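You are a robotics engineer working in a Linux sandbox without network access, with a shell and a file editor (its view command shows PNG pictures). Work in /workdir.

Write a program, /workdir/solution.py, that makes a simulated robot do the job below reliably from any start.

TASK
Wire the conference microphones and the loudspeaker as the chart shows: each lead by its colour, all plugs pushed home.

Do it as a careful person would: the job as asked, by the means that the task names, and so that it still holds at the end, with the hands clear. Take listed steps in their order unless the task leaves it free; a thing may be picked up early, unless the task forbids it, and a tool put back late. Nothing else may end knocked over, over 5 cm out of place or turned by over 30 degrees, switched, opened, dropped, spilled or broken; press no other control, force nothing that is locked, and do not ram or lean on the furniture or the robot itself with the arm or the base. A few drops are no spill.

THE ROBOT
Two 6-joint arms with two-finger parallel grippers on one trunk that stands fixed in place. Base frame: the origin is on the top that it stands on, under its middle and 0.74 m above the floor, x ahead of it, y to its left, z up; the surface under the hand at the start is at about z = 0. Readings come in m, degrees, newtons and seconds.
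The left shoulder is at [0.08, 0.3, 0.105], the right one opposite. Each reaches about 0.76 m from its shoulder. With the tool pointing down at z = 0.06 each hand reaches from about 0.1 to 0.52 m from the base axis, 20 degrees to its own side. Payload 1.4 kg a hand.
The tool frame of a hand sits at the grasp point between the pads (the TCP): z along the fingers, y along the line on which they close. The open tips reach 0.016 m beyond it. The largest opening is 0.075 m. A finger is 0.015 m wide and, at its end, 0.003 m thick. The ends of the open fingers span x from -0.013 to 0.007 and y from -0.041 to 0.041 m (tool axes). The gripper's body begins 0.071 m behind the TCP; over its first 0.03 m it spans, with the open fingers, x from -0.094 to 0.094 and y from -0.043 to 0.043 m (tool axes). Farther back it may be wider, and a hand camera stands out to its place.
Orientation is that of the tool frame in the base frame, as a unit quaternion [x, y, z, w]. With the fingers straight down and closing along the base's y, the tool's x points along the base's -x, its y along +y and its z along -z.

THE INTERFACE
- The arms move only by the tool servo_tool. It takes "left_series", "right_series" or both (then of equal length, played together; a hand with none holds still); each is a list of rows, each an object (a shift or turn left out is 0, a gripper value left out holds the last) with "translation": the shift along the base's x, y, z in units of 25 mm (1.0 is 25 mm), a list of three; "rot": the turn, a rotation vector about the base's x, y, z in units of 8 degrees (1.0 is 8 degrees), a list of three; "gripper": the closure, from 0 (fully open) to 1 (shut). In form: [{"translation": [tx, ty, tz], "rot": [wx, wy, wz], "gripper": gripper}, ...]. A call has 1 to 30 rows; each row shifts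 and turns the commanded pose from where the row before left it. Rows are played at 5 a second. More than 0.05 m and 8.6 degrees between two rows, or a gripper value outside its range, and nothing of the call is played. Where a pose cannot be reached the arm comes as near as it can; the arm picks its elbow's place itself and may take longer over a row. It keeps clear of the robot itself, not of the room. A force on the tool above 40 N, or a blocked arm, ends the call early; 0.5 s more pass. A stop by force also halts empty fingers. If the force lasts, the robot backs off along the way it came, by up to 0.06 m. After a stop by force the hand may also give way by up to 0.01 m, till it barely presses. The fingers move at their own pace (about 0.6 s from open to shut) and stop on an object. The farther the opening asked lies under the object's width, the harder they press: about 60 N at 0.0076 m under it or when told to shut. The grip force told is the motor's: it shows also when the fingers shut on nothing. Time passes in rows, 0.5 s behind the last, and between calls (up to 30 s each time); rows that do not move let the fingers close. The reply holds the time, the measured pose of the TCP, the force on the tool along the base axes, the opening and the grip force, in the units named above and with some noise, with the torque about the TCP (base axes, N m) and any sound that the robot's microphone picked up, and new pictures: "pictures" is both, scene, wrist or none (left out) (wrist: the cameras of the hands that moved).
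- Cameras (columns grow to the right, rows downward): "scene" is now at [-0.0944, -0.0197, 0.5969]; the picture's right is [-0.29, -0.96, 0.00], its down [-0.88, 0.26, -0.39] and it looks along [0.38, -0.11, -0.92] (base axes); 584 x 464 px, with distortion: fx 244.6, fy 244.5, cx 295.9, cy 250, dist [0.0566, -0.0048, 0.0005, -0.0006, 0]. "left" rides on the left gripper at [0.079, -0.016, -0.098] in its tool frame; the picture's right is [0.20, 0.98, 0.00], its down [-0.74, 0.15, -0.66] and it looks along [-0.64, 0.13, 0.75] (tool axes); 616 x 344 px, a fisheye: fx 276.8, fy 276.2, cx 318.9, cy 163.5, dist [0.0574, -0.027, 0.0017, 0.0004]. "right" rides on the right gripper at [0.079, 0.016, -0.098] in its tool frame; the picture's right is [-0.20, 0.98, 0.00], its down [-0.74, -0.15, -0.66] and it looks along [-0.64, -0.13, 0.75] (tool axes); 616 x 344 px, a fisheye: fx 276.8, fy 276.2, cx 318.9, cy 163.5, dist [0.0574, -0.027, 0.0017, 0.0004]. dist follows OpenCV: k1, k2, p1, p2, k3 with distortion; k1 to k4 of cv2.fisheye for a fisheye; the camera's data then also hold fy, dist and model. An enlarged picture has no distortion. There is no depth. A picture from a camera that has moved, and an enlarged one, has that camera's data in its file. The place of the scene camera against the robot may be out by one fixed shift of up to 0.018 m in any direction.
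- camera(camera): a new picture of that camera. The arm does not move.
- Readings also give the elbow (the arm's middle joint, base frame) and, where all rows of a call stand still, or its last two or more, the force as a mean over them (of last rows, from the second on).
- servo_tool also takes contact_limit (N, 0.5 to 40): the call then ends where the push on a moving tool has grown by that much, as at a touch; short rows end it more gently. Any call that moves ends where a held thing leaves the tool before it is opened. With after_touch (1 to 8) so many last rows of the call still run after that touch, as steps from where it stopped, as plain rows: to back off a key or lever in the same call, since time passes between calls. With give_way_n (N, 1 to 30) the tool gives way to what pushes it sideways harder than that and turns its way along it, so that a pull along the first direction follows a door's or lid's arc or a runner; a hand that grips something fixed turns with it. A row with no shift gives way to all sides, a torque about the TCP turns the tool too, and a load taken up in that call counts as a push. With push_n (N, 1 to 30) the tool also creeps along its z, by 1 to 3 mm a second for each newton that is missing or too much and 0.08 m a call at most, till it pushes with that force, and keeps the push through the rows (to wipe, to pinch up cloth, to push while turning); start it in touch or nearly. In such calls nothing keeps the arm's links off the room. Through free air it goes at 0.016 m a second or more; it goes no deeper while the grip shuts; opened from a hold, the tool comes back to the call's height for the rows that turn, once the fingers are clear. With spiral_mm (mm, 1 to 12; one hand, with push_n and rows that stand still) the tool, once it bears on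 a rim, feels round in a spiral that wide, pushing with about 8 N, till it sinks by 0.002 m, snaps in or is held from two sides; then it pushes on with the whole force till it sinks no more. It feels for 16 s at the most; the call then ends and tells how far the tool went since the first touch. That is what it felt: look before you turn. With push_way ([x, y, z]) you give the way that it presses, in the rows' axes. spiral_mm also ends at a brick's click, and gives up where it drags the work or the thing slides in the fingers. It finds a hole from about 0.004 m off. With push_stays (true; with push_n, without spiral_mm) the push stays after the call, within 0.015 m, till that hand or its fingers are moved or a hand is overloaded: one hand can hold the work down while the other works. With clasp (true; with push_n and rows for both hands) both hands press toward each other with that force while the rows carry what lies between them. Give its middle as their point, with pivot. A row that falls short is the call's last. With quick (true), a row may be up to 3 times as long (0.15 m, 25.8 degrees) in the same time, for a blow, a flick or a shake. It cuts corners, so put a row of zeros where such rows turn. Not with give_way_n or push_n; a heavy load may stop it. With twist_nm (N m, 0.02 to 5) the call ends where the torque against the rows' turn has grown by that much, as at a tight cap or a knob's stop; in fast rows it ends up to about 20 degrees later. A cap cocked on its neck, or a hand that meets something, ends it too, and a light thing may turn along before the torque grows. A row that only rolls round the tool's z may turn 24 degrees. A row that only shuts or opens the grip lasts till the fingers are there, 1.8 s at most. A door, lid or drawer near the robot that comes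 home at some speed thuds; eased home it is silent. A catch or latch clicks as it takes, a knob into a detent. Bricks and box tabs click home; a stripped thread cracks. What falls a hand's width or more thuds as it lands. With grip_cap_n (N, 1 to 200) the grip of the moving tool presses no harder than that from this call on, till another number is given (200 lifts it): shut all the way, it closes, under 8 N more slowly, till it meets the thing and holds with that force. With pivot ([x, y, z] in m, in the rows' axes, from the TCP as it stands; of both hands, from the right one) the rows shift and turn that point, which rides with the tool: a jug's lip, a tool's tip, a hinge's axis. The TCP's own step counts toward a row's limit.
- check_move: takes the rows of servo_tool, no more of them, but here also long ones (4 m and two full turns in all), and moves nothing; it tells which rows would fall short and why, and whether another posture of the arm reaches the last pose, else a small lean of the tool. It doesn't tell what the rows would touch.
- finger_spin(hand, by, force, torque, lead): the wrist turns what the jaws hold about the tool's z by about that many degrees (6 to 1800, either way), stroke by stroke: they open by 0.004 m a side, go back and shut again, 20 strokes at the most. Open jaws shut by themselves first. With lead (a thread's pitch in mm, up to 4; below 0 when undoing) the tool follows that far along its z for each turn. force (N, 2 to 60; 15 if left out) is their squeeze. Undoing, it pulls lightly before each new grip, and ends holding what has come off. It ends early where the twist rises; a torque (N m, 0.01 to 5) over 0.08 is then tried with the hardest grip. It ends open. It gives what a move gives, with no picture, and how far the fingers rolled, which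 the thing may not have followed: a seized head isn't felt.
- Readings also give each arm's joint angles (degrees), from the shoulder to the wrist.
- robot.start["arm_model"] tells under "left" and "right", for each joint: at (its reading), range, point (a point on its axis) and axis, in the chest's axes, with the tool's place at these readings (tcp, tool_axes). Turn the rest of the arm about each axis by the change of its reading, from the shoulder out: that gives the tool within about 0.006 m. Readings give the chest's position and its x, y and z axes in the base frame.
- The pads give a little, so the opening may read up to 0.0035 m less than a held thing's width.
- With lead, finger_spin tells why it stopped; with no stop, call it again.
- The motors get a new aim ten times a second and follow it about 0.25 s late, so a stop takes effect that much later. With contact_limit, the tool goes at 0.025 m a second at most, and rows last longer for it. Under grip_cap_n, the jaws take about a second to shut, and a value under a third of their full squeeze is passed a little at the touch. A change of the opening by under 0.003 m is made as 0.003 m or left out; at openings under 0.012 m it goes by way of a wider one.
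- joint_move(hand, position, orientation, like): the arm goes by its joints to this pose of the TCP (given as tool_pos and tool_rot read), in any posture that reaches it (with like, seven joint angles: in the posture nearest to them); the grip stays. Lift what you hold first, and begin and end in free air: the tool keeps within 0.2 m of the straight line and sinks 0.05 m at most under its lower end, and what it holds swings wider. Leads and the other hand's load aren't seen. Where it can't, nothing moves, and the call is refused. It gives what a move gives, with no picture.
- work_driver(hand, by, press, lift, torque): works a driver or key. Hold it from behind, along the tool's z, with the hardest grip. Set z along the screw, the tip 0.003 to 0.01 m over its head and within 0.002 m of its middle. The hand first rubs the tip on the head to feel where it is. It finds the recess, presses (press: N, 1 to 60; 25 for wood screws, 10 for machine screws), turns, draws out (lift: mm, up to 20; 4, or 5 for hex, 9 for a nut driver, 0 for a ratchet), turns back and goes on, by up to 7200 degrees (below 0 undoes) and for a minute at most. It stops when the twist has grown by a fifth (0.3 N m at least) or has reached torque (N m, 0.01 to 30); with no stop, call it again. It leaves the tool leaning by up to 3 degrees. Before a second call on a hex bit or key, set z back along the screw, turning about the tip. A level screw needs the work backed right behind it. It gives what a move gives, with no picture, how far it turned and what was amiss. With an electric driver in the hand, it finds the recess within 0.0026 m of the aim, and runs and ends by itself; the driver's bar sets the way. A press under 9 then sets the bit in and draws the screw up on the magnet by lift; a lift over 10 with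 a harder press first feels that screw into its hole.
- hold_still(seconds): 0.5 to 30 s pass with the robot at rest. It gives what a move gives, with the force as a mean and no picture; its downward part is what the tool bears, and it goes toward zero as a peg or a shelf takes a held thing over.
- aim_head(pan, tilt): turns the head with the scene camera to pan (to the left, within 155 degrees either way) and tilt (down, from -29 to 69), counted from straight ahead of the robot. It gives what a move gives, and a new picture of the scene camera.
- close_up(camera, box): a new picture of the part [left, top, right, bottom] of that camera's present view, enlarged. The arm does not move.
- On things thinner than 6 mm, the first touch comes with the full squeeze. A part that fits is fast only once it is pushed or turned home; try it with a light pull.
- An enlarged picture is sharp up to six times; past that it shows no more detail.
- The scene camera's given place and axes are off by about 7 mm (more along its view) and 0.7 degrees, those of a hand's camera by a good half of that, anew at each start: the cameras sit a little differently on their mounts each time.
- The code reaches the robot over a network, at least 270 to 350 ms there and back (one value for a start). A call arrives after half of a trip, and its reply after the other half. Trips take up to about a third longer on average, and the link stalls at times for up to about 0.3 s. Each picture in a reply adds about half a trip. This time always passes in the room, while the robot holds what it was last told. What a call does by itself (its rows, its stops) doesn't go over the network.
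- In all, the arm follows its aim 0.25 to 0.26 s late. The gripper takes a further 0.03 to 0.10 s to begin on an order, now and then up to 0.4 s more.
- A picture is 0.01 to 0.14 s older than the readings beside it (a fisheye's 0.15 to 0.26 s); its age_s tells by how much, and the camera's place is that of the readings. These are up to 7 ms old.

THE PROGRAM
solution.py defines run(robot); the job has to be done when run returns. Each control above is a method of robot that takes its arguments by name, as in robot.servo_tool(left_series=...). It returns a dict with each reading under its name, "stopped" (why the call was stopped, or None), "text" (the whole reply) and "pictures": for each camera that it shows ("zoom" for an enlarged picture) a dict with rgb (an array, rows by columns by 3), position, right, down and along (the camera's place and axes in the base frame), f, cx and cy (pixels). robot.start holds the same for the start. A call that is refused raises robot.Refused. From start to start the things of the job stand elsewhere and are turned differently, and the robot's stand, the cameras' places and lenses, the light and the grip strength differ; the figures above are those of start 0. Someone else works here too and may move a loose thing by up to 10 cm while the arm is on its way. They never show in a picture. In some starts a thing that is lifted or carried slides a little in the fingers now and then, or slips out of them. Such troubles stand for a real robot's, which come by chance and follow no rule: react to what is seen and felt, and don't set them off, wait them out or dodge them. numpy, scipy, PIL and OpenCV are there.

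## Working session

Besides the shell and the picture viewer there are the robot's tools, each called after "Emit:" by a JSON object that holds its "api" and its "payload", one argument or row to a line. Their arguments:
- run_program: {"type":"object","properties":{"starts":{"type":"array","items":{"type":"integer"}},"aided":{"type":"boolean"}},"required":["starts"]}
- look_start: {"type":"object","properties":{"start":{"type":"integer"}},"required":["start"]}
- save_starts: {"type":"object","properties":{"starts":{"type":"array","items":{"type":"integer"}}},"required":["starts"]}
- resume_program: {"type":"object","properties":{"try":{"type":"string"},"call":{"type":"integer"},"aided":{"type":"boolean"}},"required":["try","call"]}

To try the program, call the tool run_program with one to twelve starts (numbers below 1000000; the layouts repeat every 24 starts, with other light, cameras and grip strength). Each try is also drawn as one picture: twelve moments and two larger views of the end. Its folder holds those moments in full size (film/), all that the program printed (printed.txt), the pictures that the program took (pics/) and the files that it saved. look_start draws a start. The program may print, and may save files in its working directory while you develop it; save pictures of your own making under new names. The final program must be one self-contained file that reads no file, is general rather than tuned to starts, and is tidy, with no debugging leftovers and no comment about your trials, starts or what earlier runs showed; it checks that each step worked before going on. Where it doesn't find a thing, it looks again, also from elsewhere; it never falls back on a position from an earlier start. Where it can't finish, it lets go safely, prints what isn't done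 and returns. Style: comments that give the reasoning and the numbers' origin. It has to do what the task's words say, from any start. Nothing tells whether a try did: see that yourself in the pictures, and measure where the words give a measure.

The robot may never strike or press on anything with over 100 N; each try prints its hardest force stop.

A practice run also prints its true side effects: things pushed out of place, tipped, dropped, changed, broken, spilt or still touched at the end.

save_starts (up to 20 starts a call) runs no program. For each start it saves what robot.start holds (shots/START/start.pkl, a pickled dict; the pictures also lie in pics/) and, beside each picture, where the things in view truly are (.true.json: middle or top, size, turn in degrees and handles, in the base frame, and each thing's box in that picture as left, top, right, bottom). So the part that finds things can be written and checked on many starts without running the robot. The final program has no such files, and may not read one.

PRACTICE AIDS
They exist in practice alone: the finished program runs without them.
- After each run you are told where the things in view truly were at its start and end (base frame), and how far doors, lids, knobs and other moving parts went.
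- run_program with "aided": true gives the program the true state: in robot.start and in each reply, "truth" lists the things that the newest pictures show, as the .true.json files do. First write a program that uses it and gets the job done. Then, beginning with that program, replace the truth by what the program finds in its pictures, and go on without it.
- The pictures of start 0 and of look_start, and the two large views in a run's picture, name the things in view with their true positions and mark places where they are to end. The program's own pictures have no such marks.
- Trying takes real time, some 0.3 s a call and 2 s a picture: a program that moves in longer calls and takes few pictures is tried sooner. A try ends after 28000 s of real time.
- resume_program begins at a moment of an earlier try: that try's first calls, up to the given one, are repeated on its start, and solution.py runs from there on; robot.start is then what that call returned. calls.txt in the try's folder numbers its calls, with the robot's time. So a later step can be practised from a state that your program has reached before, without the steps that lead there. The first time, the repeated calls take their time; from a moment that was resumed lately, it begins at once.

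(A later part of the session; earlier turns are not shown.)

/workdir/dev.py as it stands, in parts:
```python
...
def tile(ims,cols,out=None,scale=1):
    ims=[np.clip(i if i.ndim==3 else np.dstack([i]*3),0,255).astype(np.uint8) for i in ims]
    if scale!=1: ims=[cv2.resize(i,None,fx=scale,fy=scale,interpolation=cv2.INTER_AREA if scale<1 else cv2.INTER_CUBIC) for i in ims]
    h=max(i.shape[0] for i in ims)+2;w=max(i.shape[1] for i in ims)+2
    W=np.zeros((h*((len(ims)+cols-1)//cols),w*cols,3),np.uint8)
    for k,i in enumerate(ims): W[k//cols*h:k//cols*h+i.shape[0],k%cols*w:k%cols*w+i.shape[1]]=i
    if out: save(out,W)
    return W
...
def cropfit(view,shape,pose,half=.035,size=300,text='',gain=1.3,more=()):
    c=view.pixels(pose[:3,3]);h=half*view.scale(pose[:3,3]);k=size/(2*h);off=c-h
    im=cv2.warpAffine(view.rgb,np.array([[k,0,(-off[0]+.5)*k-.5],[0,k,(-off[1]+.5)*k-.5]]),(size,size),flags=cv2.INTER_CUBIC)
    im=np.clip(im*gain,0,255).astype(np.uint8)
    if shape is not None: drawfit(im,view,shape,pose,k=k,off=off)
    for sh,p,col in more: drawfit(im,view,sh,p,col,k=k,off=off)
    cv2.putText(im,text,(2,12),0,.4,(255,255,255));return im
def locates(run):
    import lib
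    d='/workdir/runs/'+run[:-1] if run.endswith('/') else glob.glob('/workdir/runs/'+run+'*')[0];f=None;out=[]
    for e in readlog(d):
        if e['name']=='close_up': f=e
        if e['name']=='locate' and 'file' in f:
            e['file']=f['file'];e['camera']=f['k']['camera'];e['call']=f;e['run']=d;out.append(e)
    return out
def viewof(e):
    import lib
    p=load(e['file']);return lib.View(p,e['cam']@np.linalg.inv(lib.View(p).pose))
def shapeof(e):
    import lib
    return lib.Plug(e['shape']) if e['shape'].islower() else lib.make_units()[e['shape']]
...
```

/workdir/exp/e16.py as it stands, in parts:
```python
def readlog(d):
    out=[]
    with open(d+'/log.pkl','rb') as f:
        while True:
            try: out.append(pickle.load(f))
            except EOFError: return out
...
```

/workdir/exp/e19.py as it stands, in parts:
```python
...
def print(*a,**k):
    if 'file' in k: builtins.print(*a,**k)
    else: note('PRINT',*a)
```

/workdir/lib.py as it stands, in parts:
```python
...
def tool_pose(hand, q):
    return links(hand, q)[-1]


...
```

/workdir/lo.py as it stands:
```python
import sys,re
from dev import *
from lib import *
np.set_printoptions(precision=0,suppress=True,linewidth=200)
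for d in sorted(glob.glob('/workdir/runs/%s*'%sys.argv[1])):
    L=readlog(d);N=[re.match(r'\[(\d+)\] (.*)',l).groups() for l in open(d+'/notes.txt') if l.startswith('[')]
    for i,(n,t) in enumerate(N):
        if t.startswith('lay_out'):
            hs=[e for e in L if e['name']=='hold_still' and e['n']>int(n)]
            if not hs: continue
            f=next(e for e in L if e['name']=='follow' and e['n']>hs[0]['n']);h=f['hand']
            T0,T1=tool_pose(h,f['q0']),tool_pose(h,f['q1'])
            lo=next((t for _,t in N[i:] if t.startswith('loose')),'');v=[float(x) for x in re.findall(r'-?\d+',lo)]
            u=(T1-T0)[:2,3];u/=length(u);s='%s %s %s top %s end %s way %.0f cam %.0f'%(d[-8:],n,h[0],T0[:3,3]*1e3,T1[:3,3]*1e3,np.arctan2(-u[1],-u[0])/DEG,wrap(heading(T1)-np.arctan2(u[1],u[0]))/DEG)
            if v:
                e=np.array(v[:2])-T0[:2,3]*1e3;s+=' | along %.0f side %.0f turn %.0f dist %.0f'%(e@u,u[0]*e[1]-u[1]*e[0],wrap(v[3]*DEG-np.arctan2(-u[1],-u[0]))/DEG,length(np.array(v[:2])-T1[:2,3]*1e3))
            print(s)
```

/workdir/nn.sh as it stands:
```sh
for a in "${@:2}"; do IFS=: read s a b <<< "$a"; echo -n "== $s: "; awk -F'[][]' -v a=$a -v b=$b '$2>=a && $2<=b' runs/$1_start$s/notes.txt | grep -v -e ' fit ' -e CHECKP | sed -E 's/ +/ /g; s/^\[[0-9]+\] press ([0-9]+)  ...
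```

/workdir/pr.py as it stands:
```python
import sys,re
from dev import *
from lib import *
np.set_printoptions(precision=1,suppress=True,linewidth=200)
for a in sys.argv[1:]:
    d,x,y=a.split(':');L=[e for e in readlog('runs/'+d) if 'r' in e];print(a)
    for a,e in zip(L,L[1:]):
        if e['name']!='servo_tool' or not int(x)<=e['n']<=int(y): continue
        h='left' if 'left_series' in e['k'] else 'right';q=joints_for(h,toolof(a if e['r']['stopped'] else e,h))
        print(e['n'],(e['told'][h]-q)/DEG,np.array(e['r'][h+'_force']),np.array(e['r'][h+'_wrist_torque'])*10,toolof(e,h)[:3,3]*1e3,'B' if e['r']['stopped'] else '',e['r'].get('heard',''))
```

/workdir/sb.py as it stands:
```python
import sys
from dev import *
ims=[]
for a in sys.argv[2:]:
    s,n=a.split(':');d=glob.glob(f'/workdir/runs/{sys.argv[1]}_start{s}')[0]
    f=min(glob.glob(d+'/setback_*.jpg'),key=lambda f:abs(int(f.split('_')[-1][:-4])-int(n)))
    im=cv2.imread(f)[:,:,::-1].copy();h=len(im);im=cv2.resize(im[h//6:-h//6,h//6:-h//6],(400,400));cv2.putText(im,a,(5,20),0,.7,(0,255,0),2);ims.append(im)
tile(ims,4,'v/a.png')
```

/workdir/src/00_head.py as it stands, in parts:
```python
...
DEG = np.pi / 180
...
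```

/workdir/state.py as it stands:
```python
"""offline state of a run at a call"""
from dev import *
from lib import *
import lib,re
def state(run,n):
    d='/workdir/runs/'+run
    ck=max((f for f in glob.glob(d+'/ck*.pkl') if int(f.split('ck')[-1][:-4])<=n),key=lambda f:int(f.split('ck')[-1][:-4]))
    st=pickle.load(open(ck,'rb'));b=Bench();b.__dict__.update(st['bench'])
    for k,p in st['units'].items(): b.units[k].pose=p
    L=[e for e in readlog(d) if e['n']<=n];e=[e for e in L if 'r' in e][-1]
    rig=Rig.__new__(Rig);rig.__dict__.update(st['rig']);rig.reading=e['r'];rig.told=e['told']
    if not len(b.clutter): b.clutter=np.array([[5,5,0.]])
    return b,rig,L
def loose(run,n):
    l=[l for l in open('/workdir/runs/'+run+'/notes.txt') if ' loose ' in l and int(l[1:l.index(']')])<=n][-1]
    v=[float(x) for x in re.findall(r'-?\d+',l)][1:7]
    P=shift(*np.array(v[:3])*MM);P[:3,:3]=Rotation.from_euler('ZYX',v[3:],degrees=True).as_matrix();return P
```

```bash
cd /workdir; python3 summ.py 035; for d in runs/035*; do echo -n "${d:9}: "; grep -e TRIAL -e " loose " $d/notes.txt | tail -n +2 | sed -E 's/^\[[0-9]+\] (loose|TRIAL)//; s/ +/ /g' | tr -d '\n'; echo; done
```

```text
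== 1 L1
   28:y Pr>>OOOOPlTInnH>InnH 
   END 2 t=488
== 3 L3
   28:b Pr>>OOOOPlTIH>IH 
   END 2 t=370
== 5 L5
   28:r Pl>>OOOOPrTIH>IH 
   END 2 t=366
== 7 L7
   28:w Pl  [41] left hand does not get to plug
   49:w Pl>!74>OOOOOPrOOOPrTIH>InH  [135] far white plug cannot be got at [153] far right camera does not show white plug [162] far white plug cannot be got at [171] far white plug cannot be got at
   END 2 t=718
== 9 L9
   28:b Pr>>OOOOOOOOL  [92] far blue plug cannot be got at [100] far blue plug cannot be got at [108] far no loose blue plug is in sight [116] far no loose blue plug is in sight [124] far blue plug cannot be got at [125] blue plug cannot be got at
   END 0 t=358
== 12 L12
   28:w Pl>>OOOOPrTIH>IH 
   END 2 t=442
== 20 L20
   31:w Pl>>OOOOOOOOL  [101] far white plug cannot be got at [109] far white plug cannot be got at [118] far white plug cannot be got at [125] far white plug cannot be got at [134] far white plug cannot be got at [135] white plug cannot be got at
   END 0 t=518
== 21 L21
   28:r Pl>>OOOOPrTIH>IH 
   END 2 t=381
start1:  [218 39 7](103,1,1) 45 1.7 [ 262 -188 7](87,-2,-1) 25 0.9 [177 -10 7](130,0,-1) 45 0.8 [ 207 -215 7](139,-1,0)
start12:  [340 1 7](-64,1,0) 45 3.3 [268 111 7](-89,0,0) 25 1.2 [333 -10 7](-73,2,0) 45 2.6 [328 -9 7](-70,2,0)
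start20:  [341 301 8](-144,4,0) 45 inf [456 269 8](-137,-1,0) 25 inf [470 284 8](-134,3,0) 45 inf [351 -84 77](-14,52,0) [449 286 21](-142,4,-2) [410 87 77](46,51,-5) [446 412 7](-131,-2,0) [357 58 49](-124,1,0)
start21:  [191 200 7](-133,-4,2) 45 1.7 [211 127 7](-115,0,1) 25 0.9 [206 35 7](-100,0,1) 45 0.8 [226 108 7](-113,0,0)
start3:  [176 -15 7](130,0,-2) 45 0.8 [ 157 -175 7](147,0,0) 25 inf [ 217 -140 7](120,0,-2) 45 0.8 [ 215 -142 7](122,0,-2)
start5:  [208 -62 8](-108,2,-3) 45 inf [205 197 7](-125,-3,1) 25 0.9 [269 94 7](-101,0,0) 45 0.8 [183 57 7](-116,0,0)
start7:  [247 232 7](14,0,0) [258 151 7](8,0,0) [213 121 7](-139,-1,0) 45 1.8 [280 191 7](-74,0,-2) 25 0.5 [270 -52 7](-84,2,0) 45 0.1 [280 177 35](-40,43,-7) [266 -47 7](-87,4,0) [259 168 34](-49,53,-15) [ 403 -218 76](-34,53,0) [214 172 7](-130,1,1)
start9:  45 None [ 206 -358 16](115,31,34) 25 inf 45 None [ 236 -360 24](-20,53,-40) [ 252 -361 24](-35,49,37)[108] SETBACK far no loose blue plug is in sight[116] SETBACK far no loose blue plug is in sight [ 238 -194 24](-33,51,-35)
```

```bash
cd /workdir && python3 sb.py 035 9:92 9:108 9:124 20:101 7:135 7:153 7:162 7:171; python3 lo.py 035 | cut -c5- | sed -E 's/ +/ /g; s/\.//g' | awk 'NR%2==0'
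```

```text
art1 70 r top [177 -52 370] end [ 262 -452 59] way 102 cam -42 | along 150 side 55 turn -15 dist 264
art1 82 r top [237 -19 371] end [ 276 -429 59] way 96 cam -30 | along 192 side -48 turn 43 dist 225
rt12 83 l top [227 -29 366] end [238 384 62] way -92 cam 19 | along 141 side -38 turn 3 dist 274
rt12 96 l top [ 268 -158 370] end [277 251 62] way -91 cam -3 | along 150 side -57 turn 21 dist 265
rt20 81 l top [197 19 370] end [486 309 61] way -135 cam 39 | along 360 side -7 turn -2 dist 50
rt20 95 l top [ 65 79 371] end [351 369 56] way -135 cam 52 | along 85 side -318 turn 121 dist 453
rt20 111 l top [ 146 -166 363] end [385 171 60] way -125 cam 7 | along 359 side -69 turn 171 dist 87
rt20 127 l top [ 173 -198 368] end [388 136 83] way -123 cam 2 | along 315 side -16 turn -1 dist 84
rt21 69 l top [235 -22 366] end [252 391 62] way -92 cam 20 | along 148 side 30 turn -23 dist 267
rt21 82 l top [255 -21 369] end [272 388 62] way -92 cam 19 | along 128 side 34 turn -21 dist 284
art3 71 r top [176 21 364] end [ 260 -381 59] way 102 cam -27 | along 188 side -59 turn 45 dist 230
art3 84 r top [268 5 368] end [ 266 -407 58] way 90 cam -21 | along 148 side -52 turn 32 dist 270
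art5 71 l top [187 39 368] end [257 446 60] way -100 cam 39 | along 159 side 9 turn -25 dist 254
art5 83 l top [174 -45 367] end [278 355 62] way -105 cam 22 | along 101 side 17 turn -11 dist 313
art7 117 l top [186 59 368] end [253 459 59] way -100 cam 42 | along 146 side -71 turn 26 dist 270
art7 130 l top [181 59 368] end [282 458 59] way -104 cam 43 | along 138 side -67 turn 64 dist 281
art7 157 l top [157 70 371] end [295 455 62] way -110 cam 48 | along 127 side -63 turn 61 dist 289
art7 173 l top [172 67 368] end [289 460 57] way -107 cam 45 | along 113 side -10 turn -23 dist 298
art9 73 r top [241 11 365] end [ 240 -404 63] way 90 cam -22 | along 369 side -34 turn 25 dist 57
art9 86 r top [248 6 368] end [ 270 -405 60] way 93 cam -23 | along 365 side -32 turn -113 dist 56
art9 102 r top [251 23 369] end [ 278 -388 62] way 94 cam -20
art9 118 r top [225 170 371] end [ 246 -241 61] way 93 cam 4 | along 364 side -5 turn -126 dist 48
```

View /workdir/v/a.png

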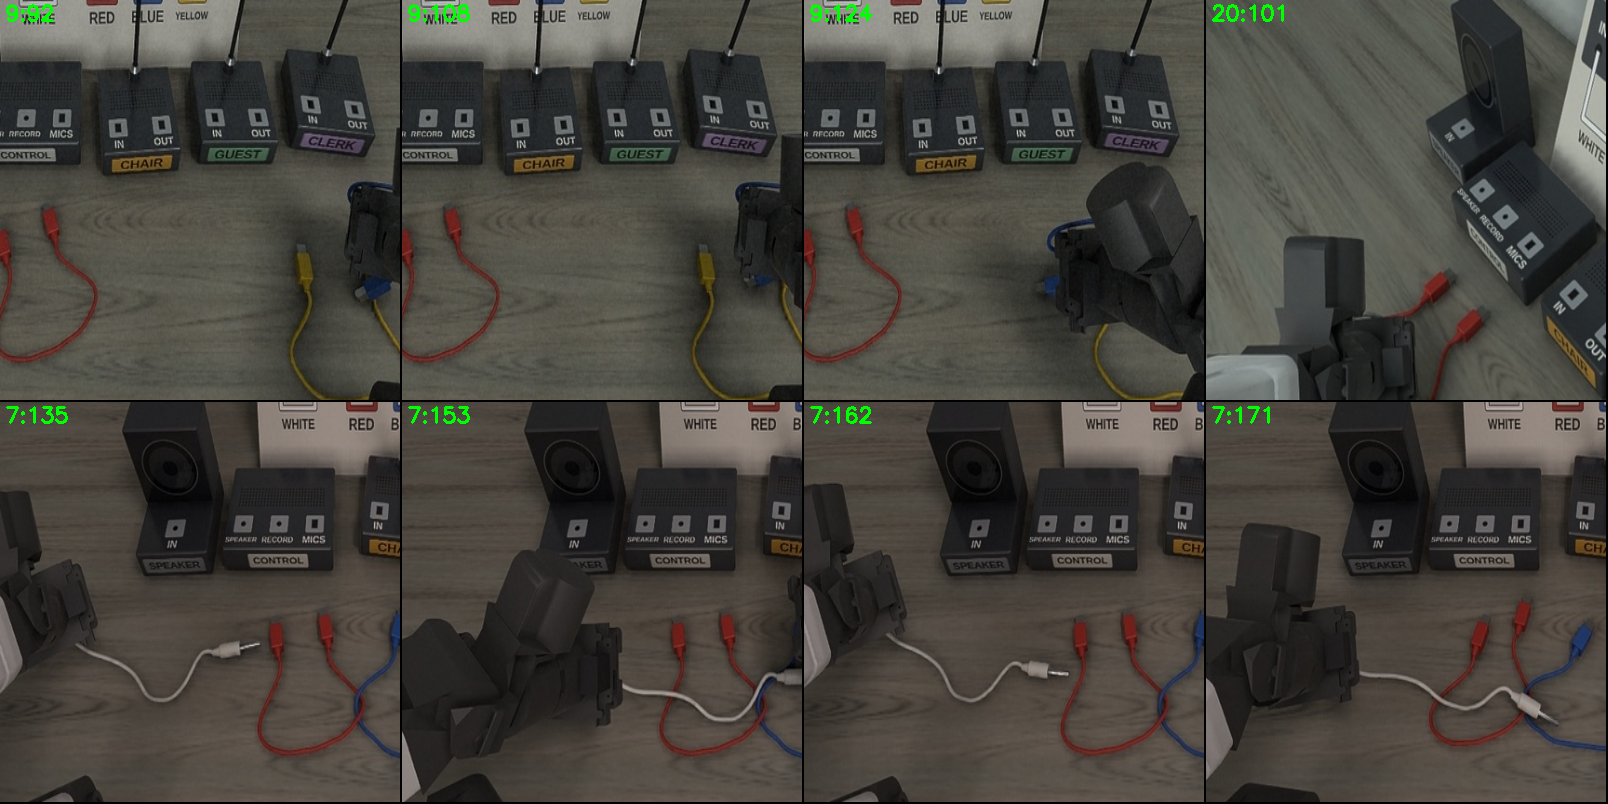

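```bash
cd /workdir && ls runs/035_start9/film; ./nn.sh 035 9:28:70; cat > t37.py <<'E'
from state import *
import sys
np.set_printoptions(precision=0)
for a in sys.argv[2:]:
  s,a,b=a.split(':');L=readlog('runs/%s_start%s'%(sys.argv[1],s))
  for f in L:
    if f['name']=='follow' and int(a)<=f['n']<=int(b) and len(f['path'])>7:
        print(f['n'],f['hand'])
        for q in [f['q0'],*f['path'][::-7][::-1]]: T=tool_pose(f['hand'],q);print('    ',q/DEG,T[:3,3]*1e3,'x',T[:3,0]*10,'z',T[:3,2]*10)
E
python3 t37.py 035 9:50:68
```

```text
00_0s.png
01_19s.png
02_41s.png
03_60s.png
04_84s.png
05_104s.png
06_137s.png
07_168s.png
08_206s.png
09_245s.png
10_313s.png
11_362s.png
== 9: [28] CONNECT blue t=29 [29] loose [294 -177 7](0,0,0) [293 -105 7](0,2,-6) [29] pick right body cost 8.3 lean 20 t=29 [42] take right body 16.3 [-0. -1.9 13. ] lean 20 [43] pass_to left nose t=64 [51] take left nose 10.4 [-0.8 2.3 36.2] lean -91 [51] let_go right t=83 [53] pass_to right body t=87 [64] take right body 14.1 [0.2 0.3 9.3] lean 129 [64] let_go left t=111 [67] lay_out right t=120 
54 left
     [-44. -16. 152. -34. -40. -11.] [242. -20. 140.] x [  0.   2. -10.] z [  1. -10.  -2.]
     [-39.   2. 145. -46. -46.  36.] [263. -44. 132.] x [-7.  0. -7.] z [  1. -10.  -1.]
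     [-34.  20. 137. -57. -52.  83.] [301. -55. 124.] x [-10.  -1.  -0.] z [  1. -10.  -1.]
56 right
     [ 36.  -8. 102.  68.  29.  51.] [258. -93. 181.] x [ 0. -8. -6.] z [-0.  6. -8.]
     [ 27.  -5. 106.  67.  36.  16.] [ 246. -109.  162.] x [-7. -6. -4.] z [-1.  6. -8.]
     [ 13.  -1. 112.  66.  46. -32.] [ 259. -114.  164.] x [-9.  2.  3.] z [-1.  7. -7.]
     [ -1.   3. 118.  66.  57. -81.] [ 314. -140.  165.] x [-0.  5.  8.] z [-1.  8. -5.]
67 left
     [-26.  12. 145. -53. -60.  78.] [297.   3. 129.] x [-10.  -1.  -0.] z [  1. -10.  -1.]
     [-20.   2. 132. -25. -47.  61.] [380.  28. 169.] x [-9. -3. -3.] z [ 4. -9. -2.]
     [-10. -13. 109.  24. -23.  31.] [419. 149. 257.] x [-7. -4. -7.] z [ 7. -5. -5.]
     [  0. -29.  87.  73.  -0.   0.] [280. 300. 330.] x [-6.  0. -8.] z [ 8.  0. -6.]
```

View /workdir/runs/035_start9/film.png

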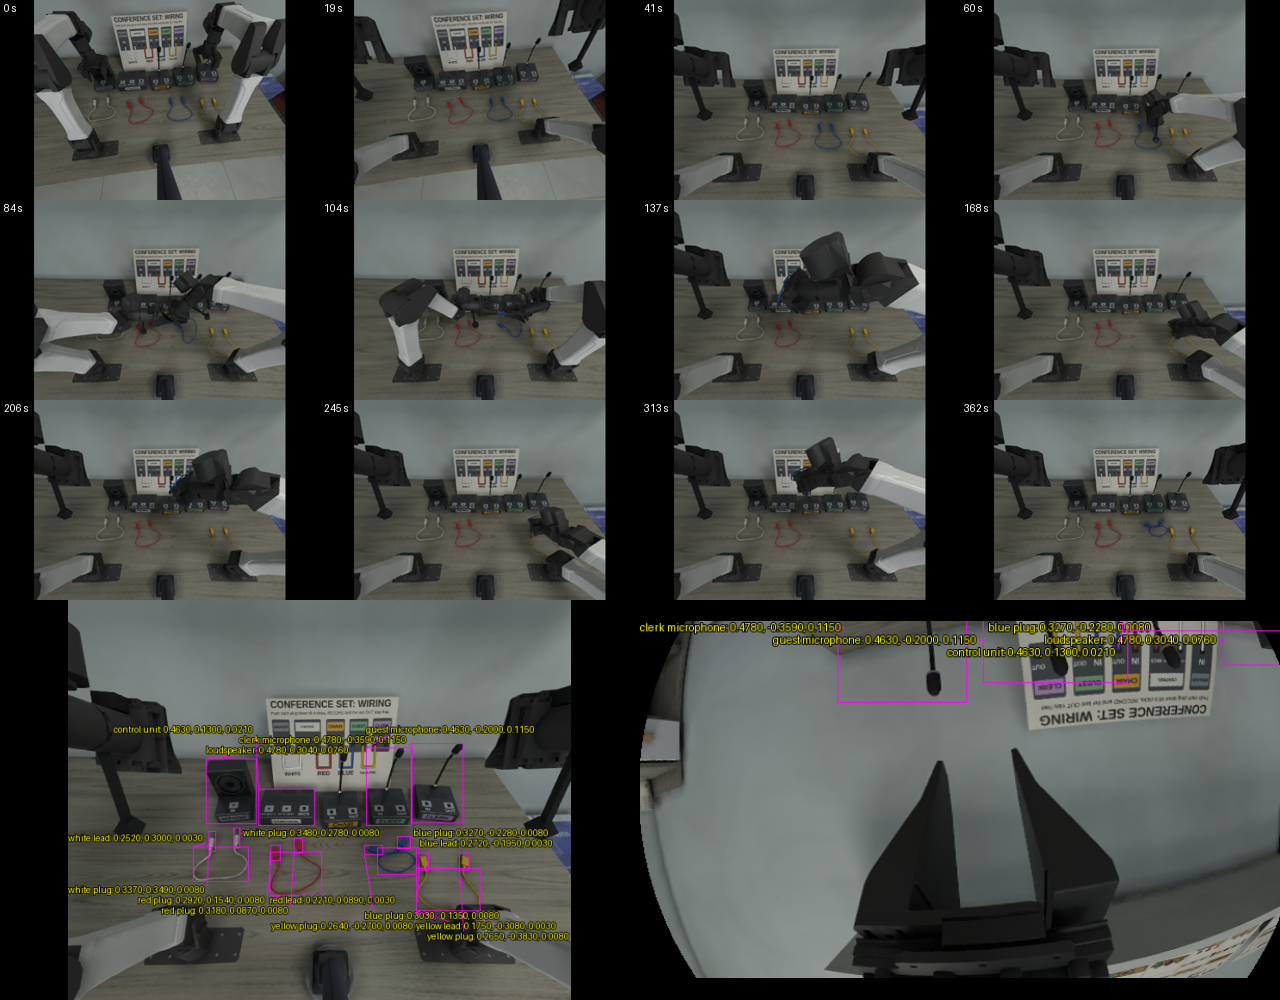

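```bash
cd /workdir && cat > hf.py <<'E'
# hf.py RUN start:call ... head-camera fits of loose plugs
import sys
from dev import *
ims=[];C={}
for a in sys.argv[2:]:
    s,n=a.split(':')
    if s not in C: C[s]=locates(f'{sys.argv[1]}_start{s}/')
    E=[e for e in C[s] if e['camera']=='scene' and e['shape'].islower() and e['n']<=int(n)];E=[e for e in E if e['n']==E[-1]['n']]
    for e in sorted(E,key=lambda e:-e['support'])[:2]:
        ims.append(cropfit(viewof(e),shapeof(e),e['pose'],.05,250,'%s:%d %.2f d%.0f'%(s,e['n'],e['support'],-np.degrees(np.arcsin(e['pose'][2,0])))))
tile(ims,6,'v/a.png')
E
python3 hf.py 035 7:135 7:162 7:171; ./nn.sh 035 7:28:41 7:60:80 7:143:153 1:100:225
```

```text
== 7: [28] CONNECT white t=30 [29] loose [247 232 7](14,0,0) [258 151 7](7,0,1) [29] pick left body cost 5.4 lean 20 t=30 [41] SETBACK the left hand does not get to the plug 
== 7: [61] take left body 12.8 [-0.9 0.8 13.2] lean 20 [62] pass_to right nose t=103 [67] let_go right t=116 [74]  force on the tool passed its limit at 40 N (the readin [74] let_go right t=138 [75] EXTRA None {'the right forearm leant on something, up t [76] EXTRA None {'the right forearm leant on something, up t 
== 7: [143] loose [266 -47 7](-87,4,0) [143] pick right nose cost 0.6 lean -150 t=377 [153] SETBACK far the right camera does not show the white p 
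== 1: [100] tip [4.9 -2.6 3.3] axis [3.7 -0.5] [102] tip [6.4 0.7 2.5] axis [4.4 0.1] [104] tip [6.4 0.1 0. ] axis [10.1 0.8] [106] tip [-5.9 0.3 0.1] axis [-2.2 -1. ] p0:74.1 [107] NOT HOME ('GUEST', 'OUT') t=263 [109] tip [-5.1 1.5 11. ] axis [-0.1 0.2] [112] tip [4.2 0.7 9.1] axis [7.2 -0.1] p0:69.9 [115] NOT HOME ('GUEST', 'OUT') t=276 [117] tip [5.3 -0.1 18.4] axis [0.4 -0.3] [120] tip [6.2 0.3 12.4] axis [3.1 0.2] [122] tip [6.4 -0.3 8.2] axis [3.1 0.5] [124] tip [6.3 0.1 -0. ] axis [5.1 0.3] [126] tip [-0.5 0.5 -3.6] axis [-0.2 -0.3] p8:65.5 p10:64.9 p12:64.1 p14:63.1 p16:62.3 p18:61.8 [134] EXTRA None {'heard': 'snap'} p20:57.3 p0:60.8 [135] HOME ('GUEST', 'OUT') t=314 [135] let_go right t=314 [138] pass_to right body t=322 [147] take right body 14.2 [-0.8 1.7 11.2] lean 130 [147] let_go left t=345 [150] run t=355 [152] tip [-43.5 -34. 43.5] axis [1.5 2.6] [155] tip [4.2 -0.9 7.9] axis [7. -0.] [157] tip [0.1 0. -5.1] axis [8.9 -0.1] p8:65.8 p10:65.0 p12:64.1 p14:63.7 p16:63.5 p18:61.9 p20:60.3 p22:59.3 p24:58.4 p26:57.2 p28:56.5 p30:56.1 p32:56.1 p34:55.7 p0:65.5 [172] NOT HOME ('CLERK', 'IN') t=398 [174] tip [1.1 -0.2 11.2] axis [-0.3 -0.2] [177] tip [3.4 -1. 8.8] axis [7.1 -0. ] [179] tip [6. -0.9 3.8] axis [7.5 0.1] [181] tip [0.7 0.1 -1.7] axis [13.6 -0.2] [183] tip [-0.7 0.1 -6.7] axis [-3.1 -0.4] p8:67.6 p10:66.9 p12:66.5 p14:65.8 p16:65.5 p18:65.0 p20:64.2 p22:62.0 p24:58.7 p26:58.3 p28:57.8 p30:57.3 p32:57.2 p34:56.8 p0:65.7 [198] NOT HOME ('CLERK', 'IN') t=444 [200] tip [-1.1 0.2 12.7] axis [-0.5 -0.3] [203] tip [7. -0.4 9.3] axis [2.6 0.1] [205] tip [5.5 0.4 0.1] axis [5.1 -0.1] [207] tip [-0.6 0.1 -4. ] axis [-0.4 0. ] p8:69.3 p10:67.1 p12:65.4 p14:64.9 p16:64.0 p18:62.8 [215] EXTRA None {'heard': 'snap'} p20:58.8 p0:62.1 [216] HOME ('CLERK', 'IN') t=481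 [216] let_go right t=481 [224] CONNECT red t=488 [224] END 2 t=488 [225] PRINT Not done: the white lead is not in CONTROL SPEAK [225] PRINT Not done: the white lead is not in SPEAKER IN [225] PRINT Not done: the red lead is not in CHAIR IN [225] PRINT Not done: the red lead is not in CONTROL MICS [225] PRINT Not done: the blue lead is not in GUEST IN [225] PRINT Not done: the blue lead is not in CHAIR OUT 
```

View /workdir/v/a.png

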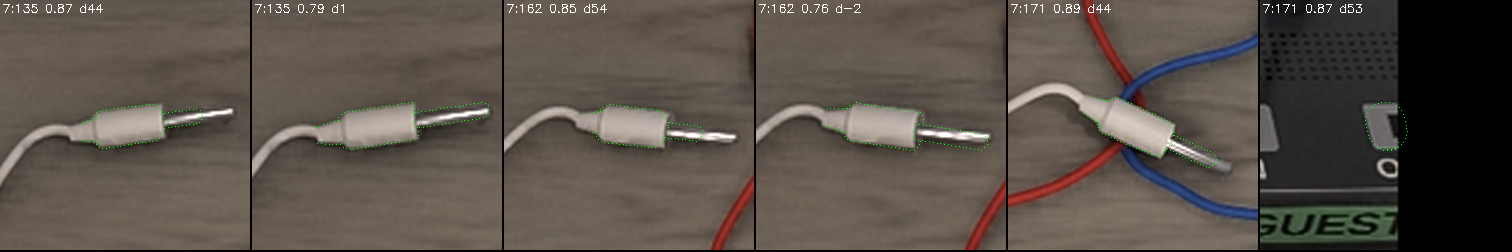

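```bash
cd /workdir && cat > snaps.py <<'E'
import sys,glob,re
for d in sorted(sum([glob.glob('/workdir/runs/%s*'%a) for a in sys.argv[1:]],[])):
    out=[];P=[];blk=0
    for l in open(d+'/notes.txt'):
        m=re.match(r'\[(\d+)\] +(.*)',l)
        if not m: continue
        n,t=m.groups()
        if t.startswith('press'): P.append([float(x) for x in re.findall(r'-?\d+\.?\d*',t)])
        if 'blocked' in t: blk+=1
        if t.startswith(('HOME','NOT HOME')):
            k=re.findall(r"'(\w+)'",t);out.append('%s.%s %s%s%s'%(k[0][:2],k[1][:1],'' if t[0]=='H' else 'NO',('p%d(%.0f,%.0f,%.0f)'%tuple(P[-2][:4]) if len(P)>1 else ''),'!'*blk));P=[];blk=0
    print(d.split('start')[1],' | '.join(out))
E
python3 snaps.py 035; python3 pr.py 035_start1:158:172 035_start1:208:216 | sed -E 's/ +/ /g'
```

```text
1 GU.O NO | GU.O NO | GU.O p20(0,0,16) | CL.I NOp34(-8,0,28) | CL.I NOp34(-2,0,28) | CL.I p20(2,-0,15)
12 CO.S p34(-2,0,31) | SP.I p22(2,-2,13)
20 
21 CH.I p22(2,-1,18) | CO.M p22(1,0,18)
3 CH.O p22(1,1,17) | GU.I p20(1,2,17)
5 CH.I p20(1,-1,17) | CO.M p22(2,-0,18)
7 CO.S p26(3,-2,21) | SP.I NOp34(-10,-2,28) | SP.I p22(4,-1,10)
9 
035_start1:158:172
158 [-0.1 2.1 2. 7.2 -0.3 0.1] [ 1.6 -0.4 6.6] [-0.1 -0.8 0.4] [ 420. -325. 65.8] 
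159 [-0.2 2.4 2.9 8.5 -0.7 -0. ] [ 2.6 -1.7 5.7] [ 0.7 -1. 0.9] [ 419.3 -324.2 65. ] 
160 [-0.2 3. 3.3 10.4 -0.8 -0. ] [-1.1 -0.3 9.5] [ 0.8 -2.2 0.7] [ 418.4 -323.3 64.1] 
161 [-0.1 3.5 3.6 11.6 -0.8 0. ] [ 2.8 -1.6 11.1] [ 0.8 -0.9 1. ] [ 418.2 -323.2 63.7] 
162 [-0. 3.8 4.1 11.1 -0.9 -0.1] [ 1.6 -0.2 11.9] [ 0.7 -1.2 0.9] [ 418.3 -323.6 63.5] 
163 [-0.1 4.2 4.1 11.4 -0.9 -0. ] [-1.3 -0.3 14.9] [ 0.7 -1.7 1.5] [ 418. -323.8 61.9] 
164 [-0. 4.6 4.4 11.4 -0.8 0.1] [ 0.6 0.2 15.8] [ 0.2 -1.2 0.4] [ 417.6 -324.6 60.3] 
165 [-0.1 5. 4.7 11.1 -1. 0. ] [-0.8 -0.2 17. ] [ 0.9 -0.8 0.8] [ 417.6 -324.1 59.3] 
166 [ 0. 5.6 4.7 11.2 -1. 0.1] [-2.1 1.3 19. ] [ 0. -0.6 0.2] [ 416.9 -324.8 58.4] 
167 [-0.1 6. 5. 10.9 -1. 0.1] [-4. 1.2 20.3] [-0.4 -0.3 0. ] [ 416. -324.6 57.2] 
168 [-0.1 6.4 5.3 11.2 -1. 0.1] [-4.5 0.8 21.6] [ 0.3 -0.4 0. ] [ 415.7 -324.6 56.5] 
169 [-0.1 6.9 5.6 11.5 -1.1 0.1] [-7.1 1.1 25.6] [ 0.6 0.1 -0.1] [ 415.7 -324.5 56.1] 
170 [-0.1 7.3 5.8 11. -1.1 0.2] [-8.2 1.6 26.7] [0.1 0.3 0.3] [ 415.6 -324.3 56.1] 
171 [-0.1 7.6 6.1 10.9 -1.2 0.1] [-8.2 0.1 27.5] [0.5 0.4 0.3] [ 415.6 -323.8 55.7] 
172 [ 0.1 0.9 0.4 0.8 0.1 -0.1] [-4.2 1.8 0.6] [-0.4 1.5 0. ] [ 421.2 -325.1 65.5] 
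035_start1:208:216
208 [-0.3 0.5 3. 1.4 0.8 0.1] [ 3.4 -0.4 7.9] [-0.2 0.6 -0.3] [ 424.2 -325.3 69.7] 
209 [-0.1 2. 2. 5.4 -0.4 -0. ] [-0.4 0.7 4.8] [-0.4 -1.5 0.4] [ 423.7 -325.4 69.3] 
210 [-0.1 2.2 2.6 6.8 -0.5 -0. ] [ 3.6 -0.6 6.8] [ 0.1 -0.5 0.4] [ 423.4 -325.4 67.1] 
211 [-0.3 2.8 3.1 7.8 -0.4 0.1] [ 1.3 -0.9 7.3] [ 0.5 -1. 0.7] [ 422.4 -324.5 65.4] 
212 [-0.1 3.5 3.6 9.2 -0.7 -0. ] [ 3.3 0.5 10.3] [ 0.4 -1.1 0.6] [ 422. -324.6 64.9] 
213 [-0.2 3.8 4.1 10.4 -1. -0.1] [ 1.5 -0.4 12.7] [ 0.5 -1.3 0.3] [ 421.8 -323.9 64. ] 
214 [-0.3 4.5 4.2 11.7 -0.7 0. ] [ 0.8 -0.5 13.4] [ 0.7 -1.9 0.9] [ 421.3 -323.8 62.8] 
215 [-0.1 4.2 4.8 11.6 -1. -0. ] [ 2.1 -0.3 15.3] [ 1. -3.4 0.5] [ 421.6 -323.9 58.8] snap
216 [-0. 0.3 0.1 0.8 -0. -0.1] [-0.8 -0.8 0.6] [-0.1 -1.6 0.5] [ 425.2 -324. 62.1] 
```

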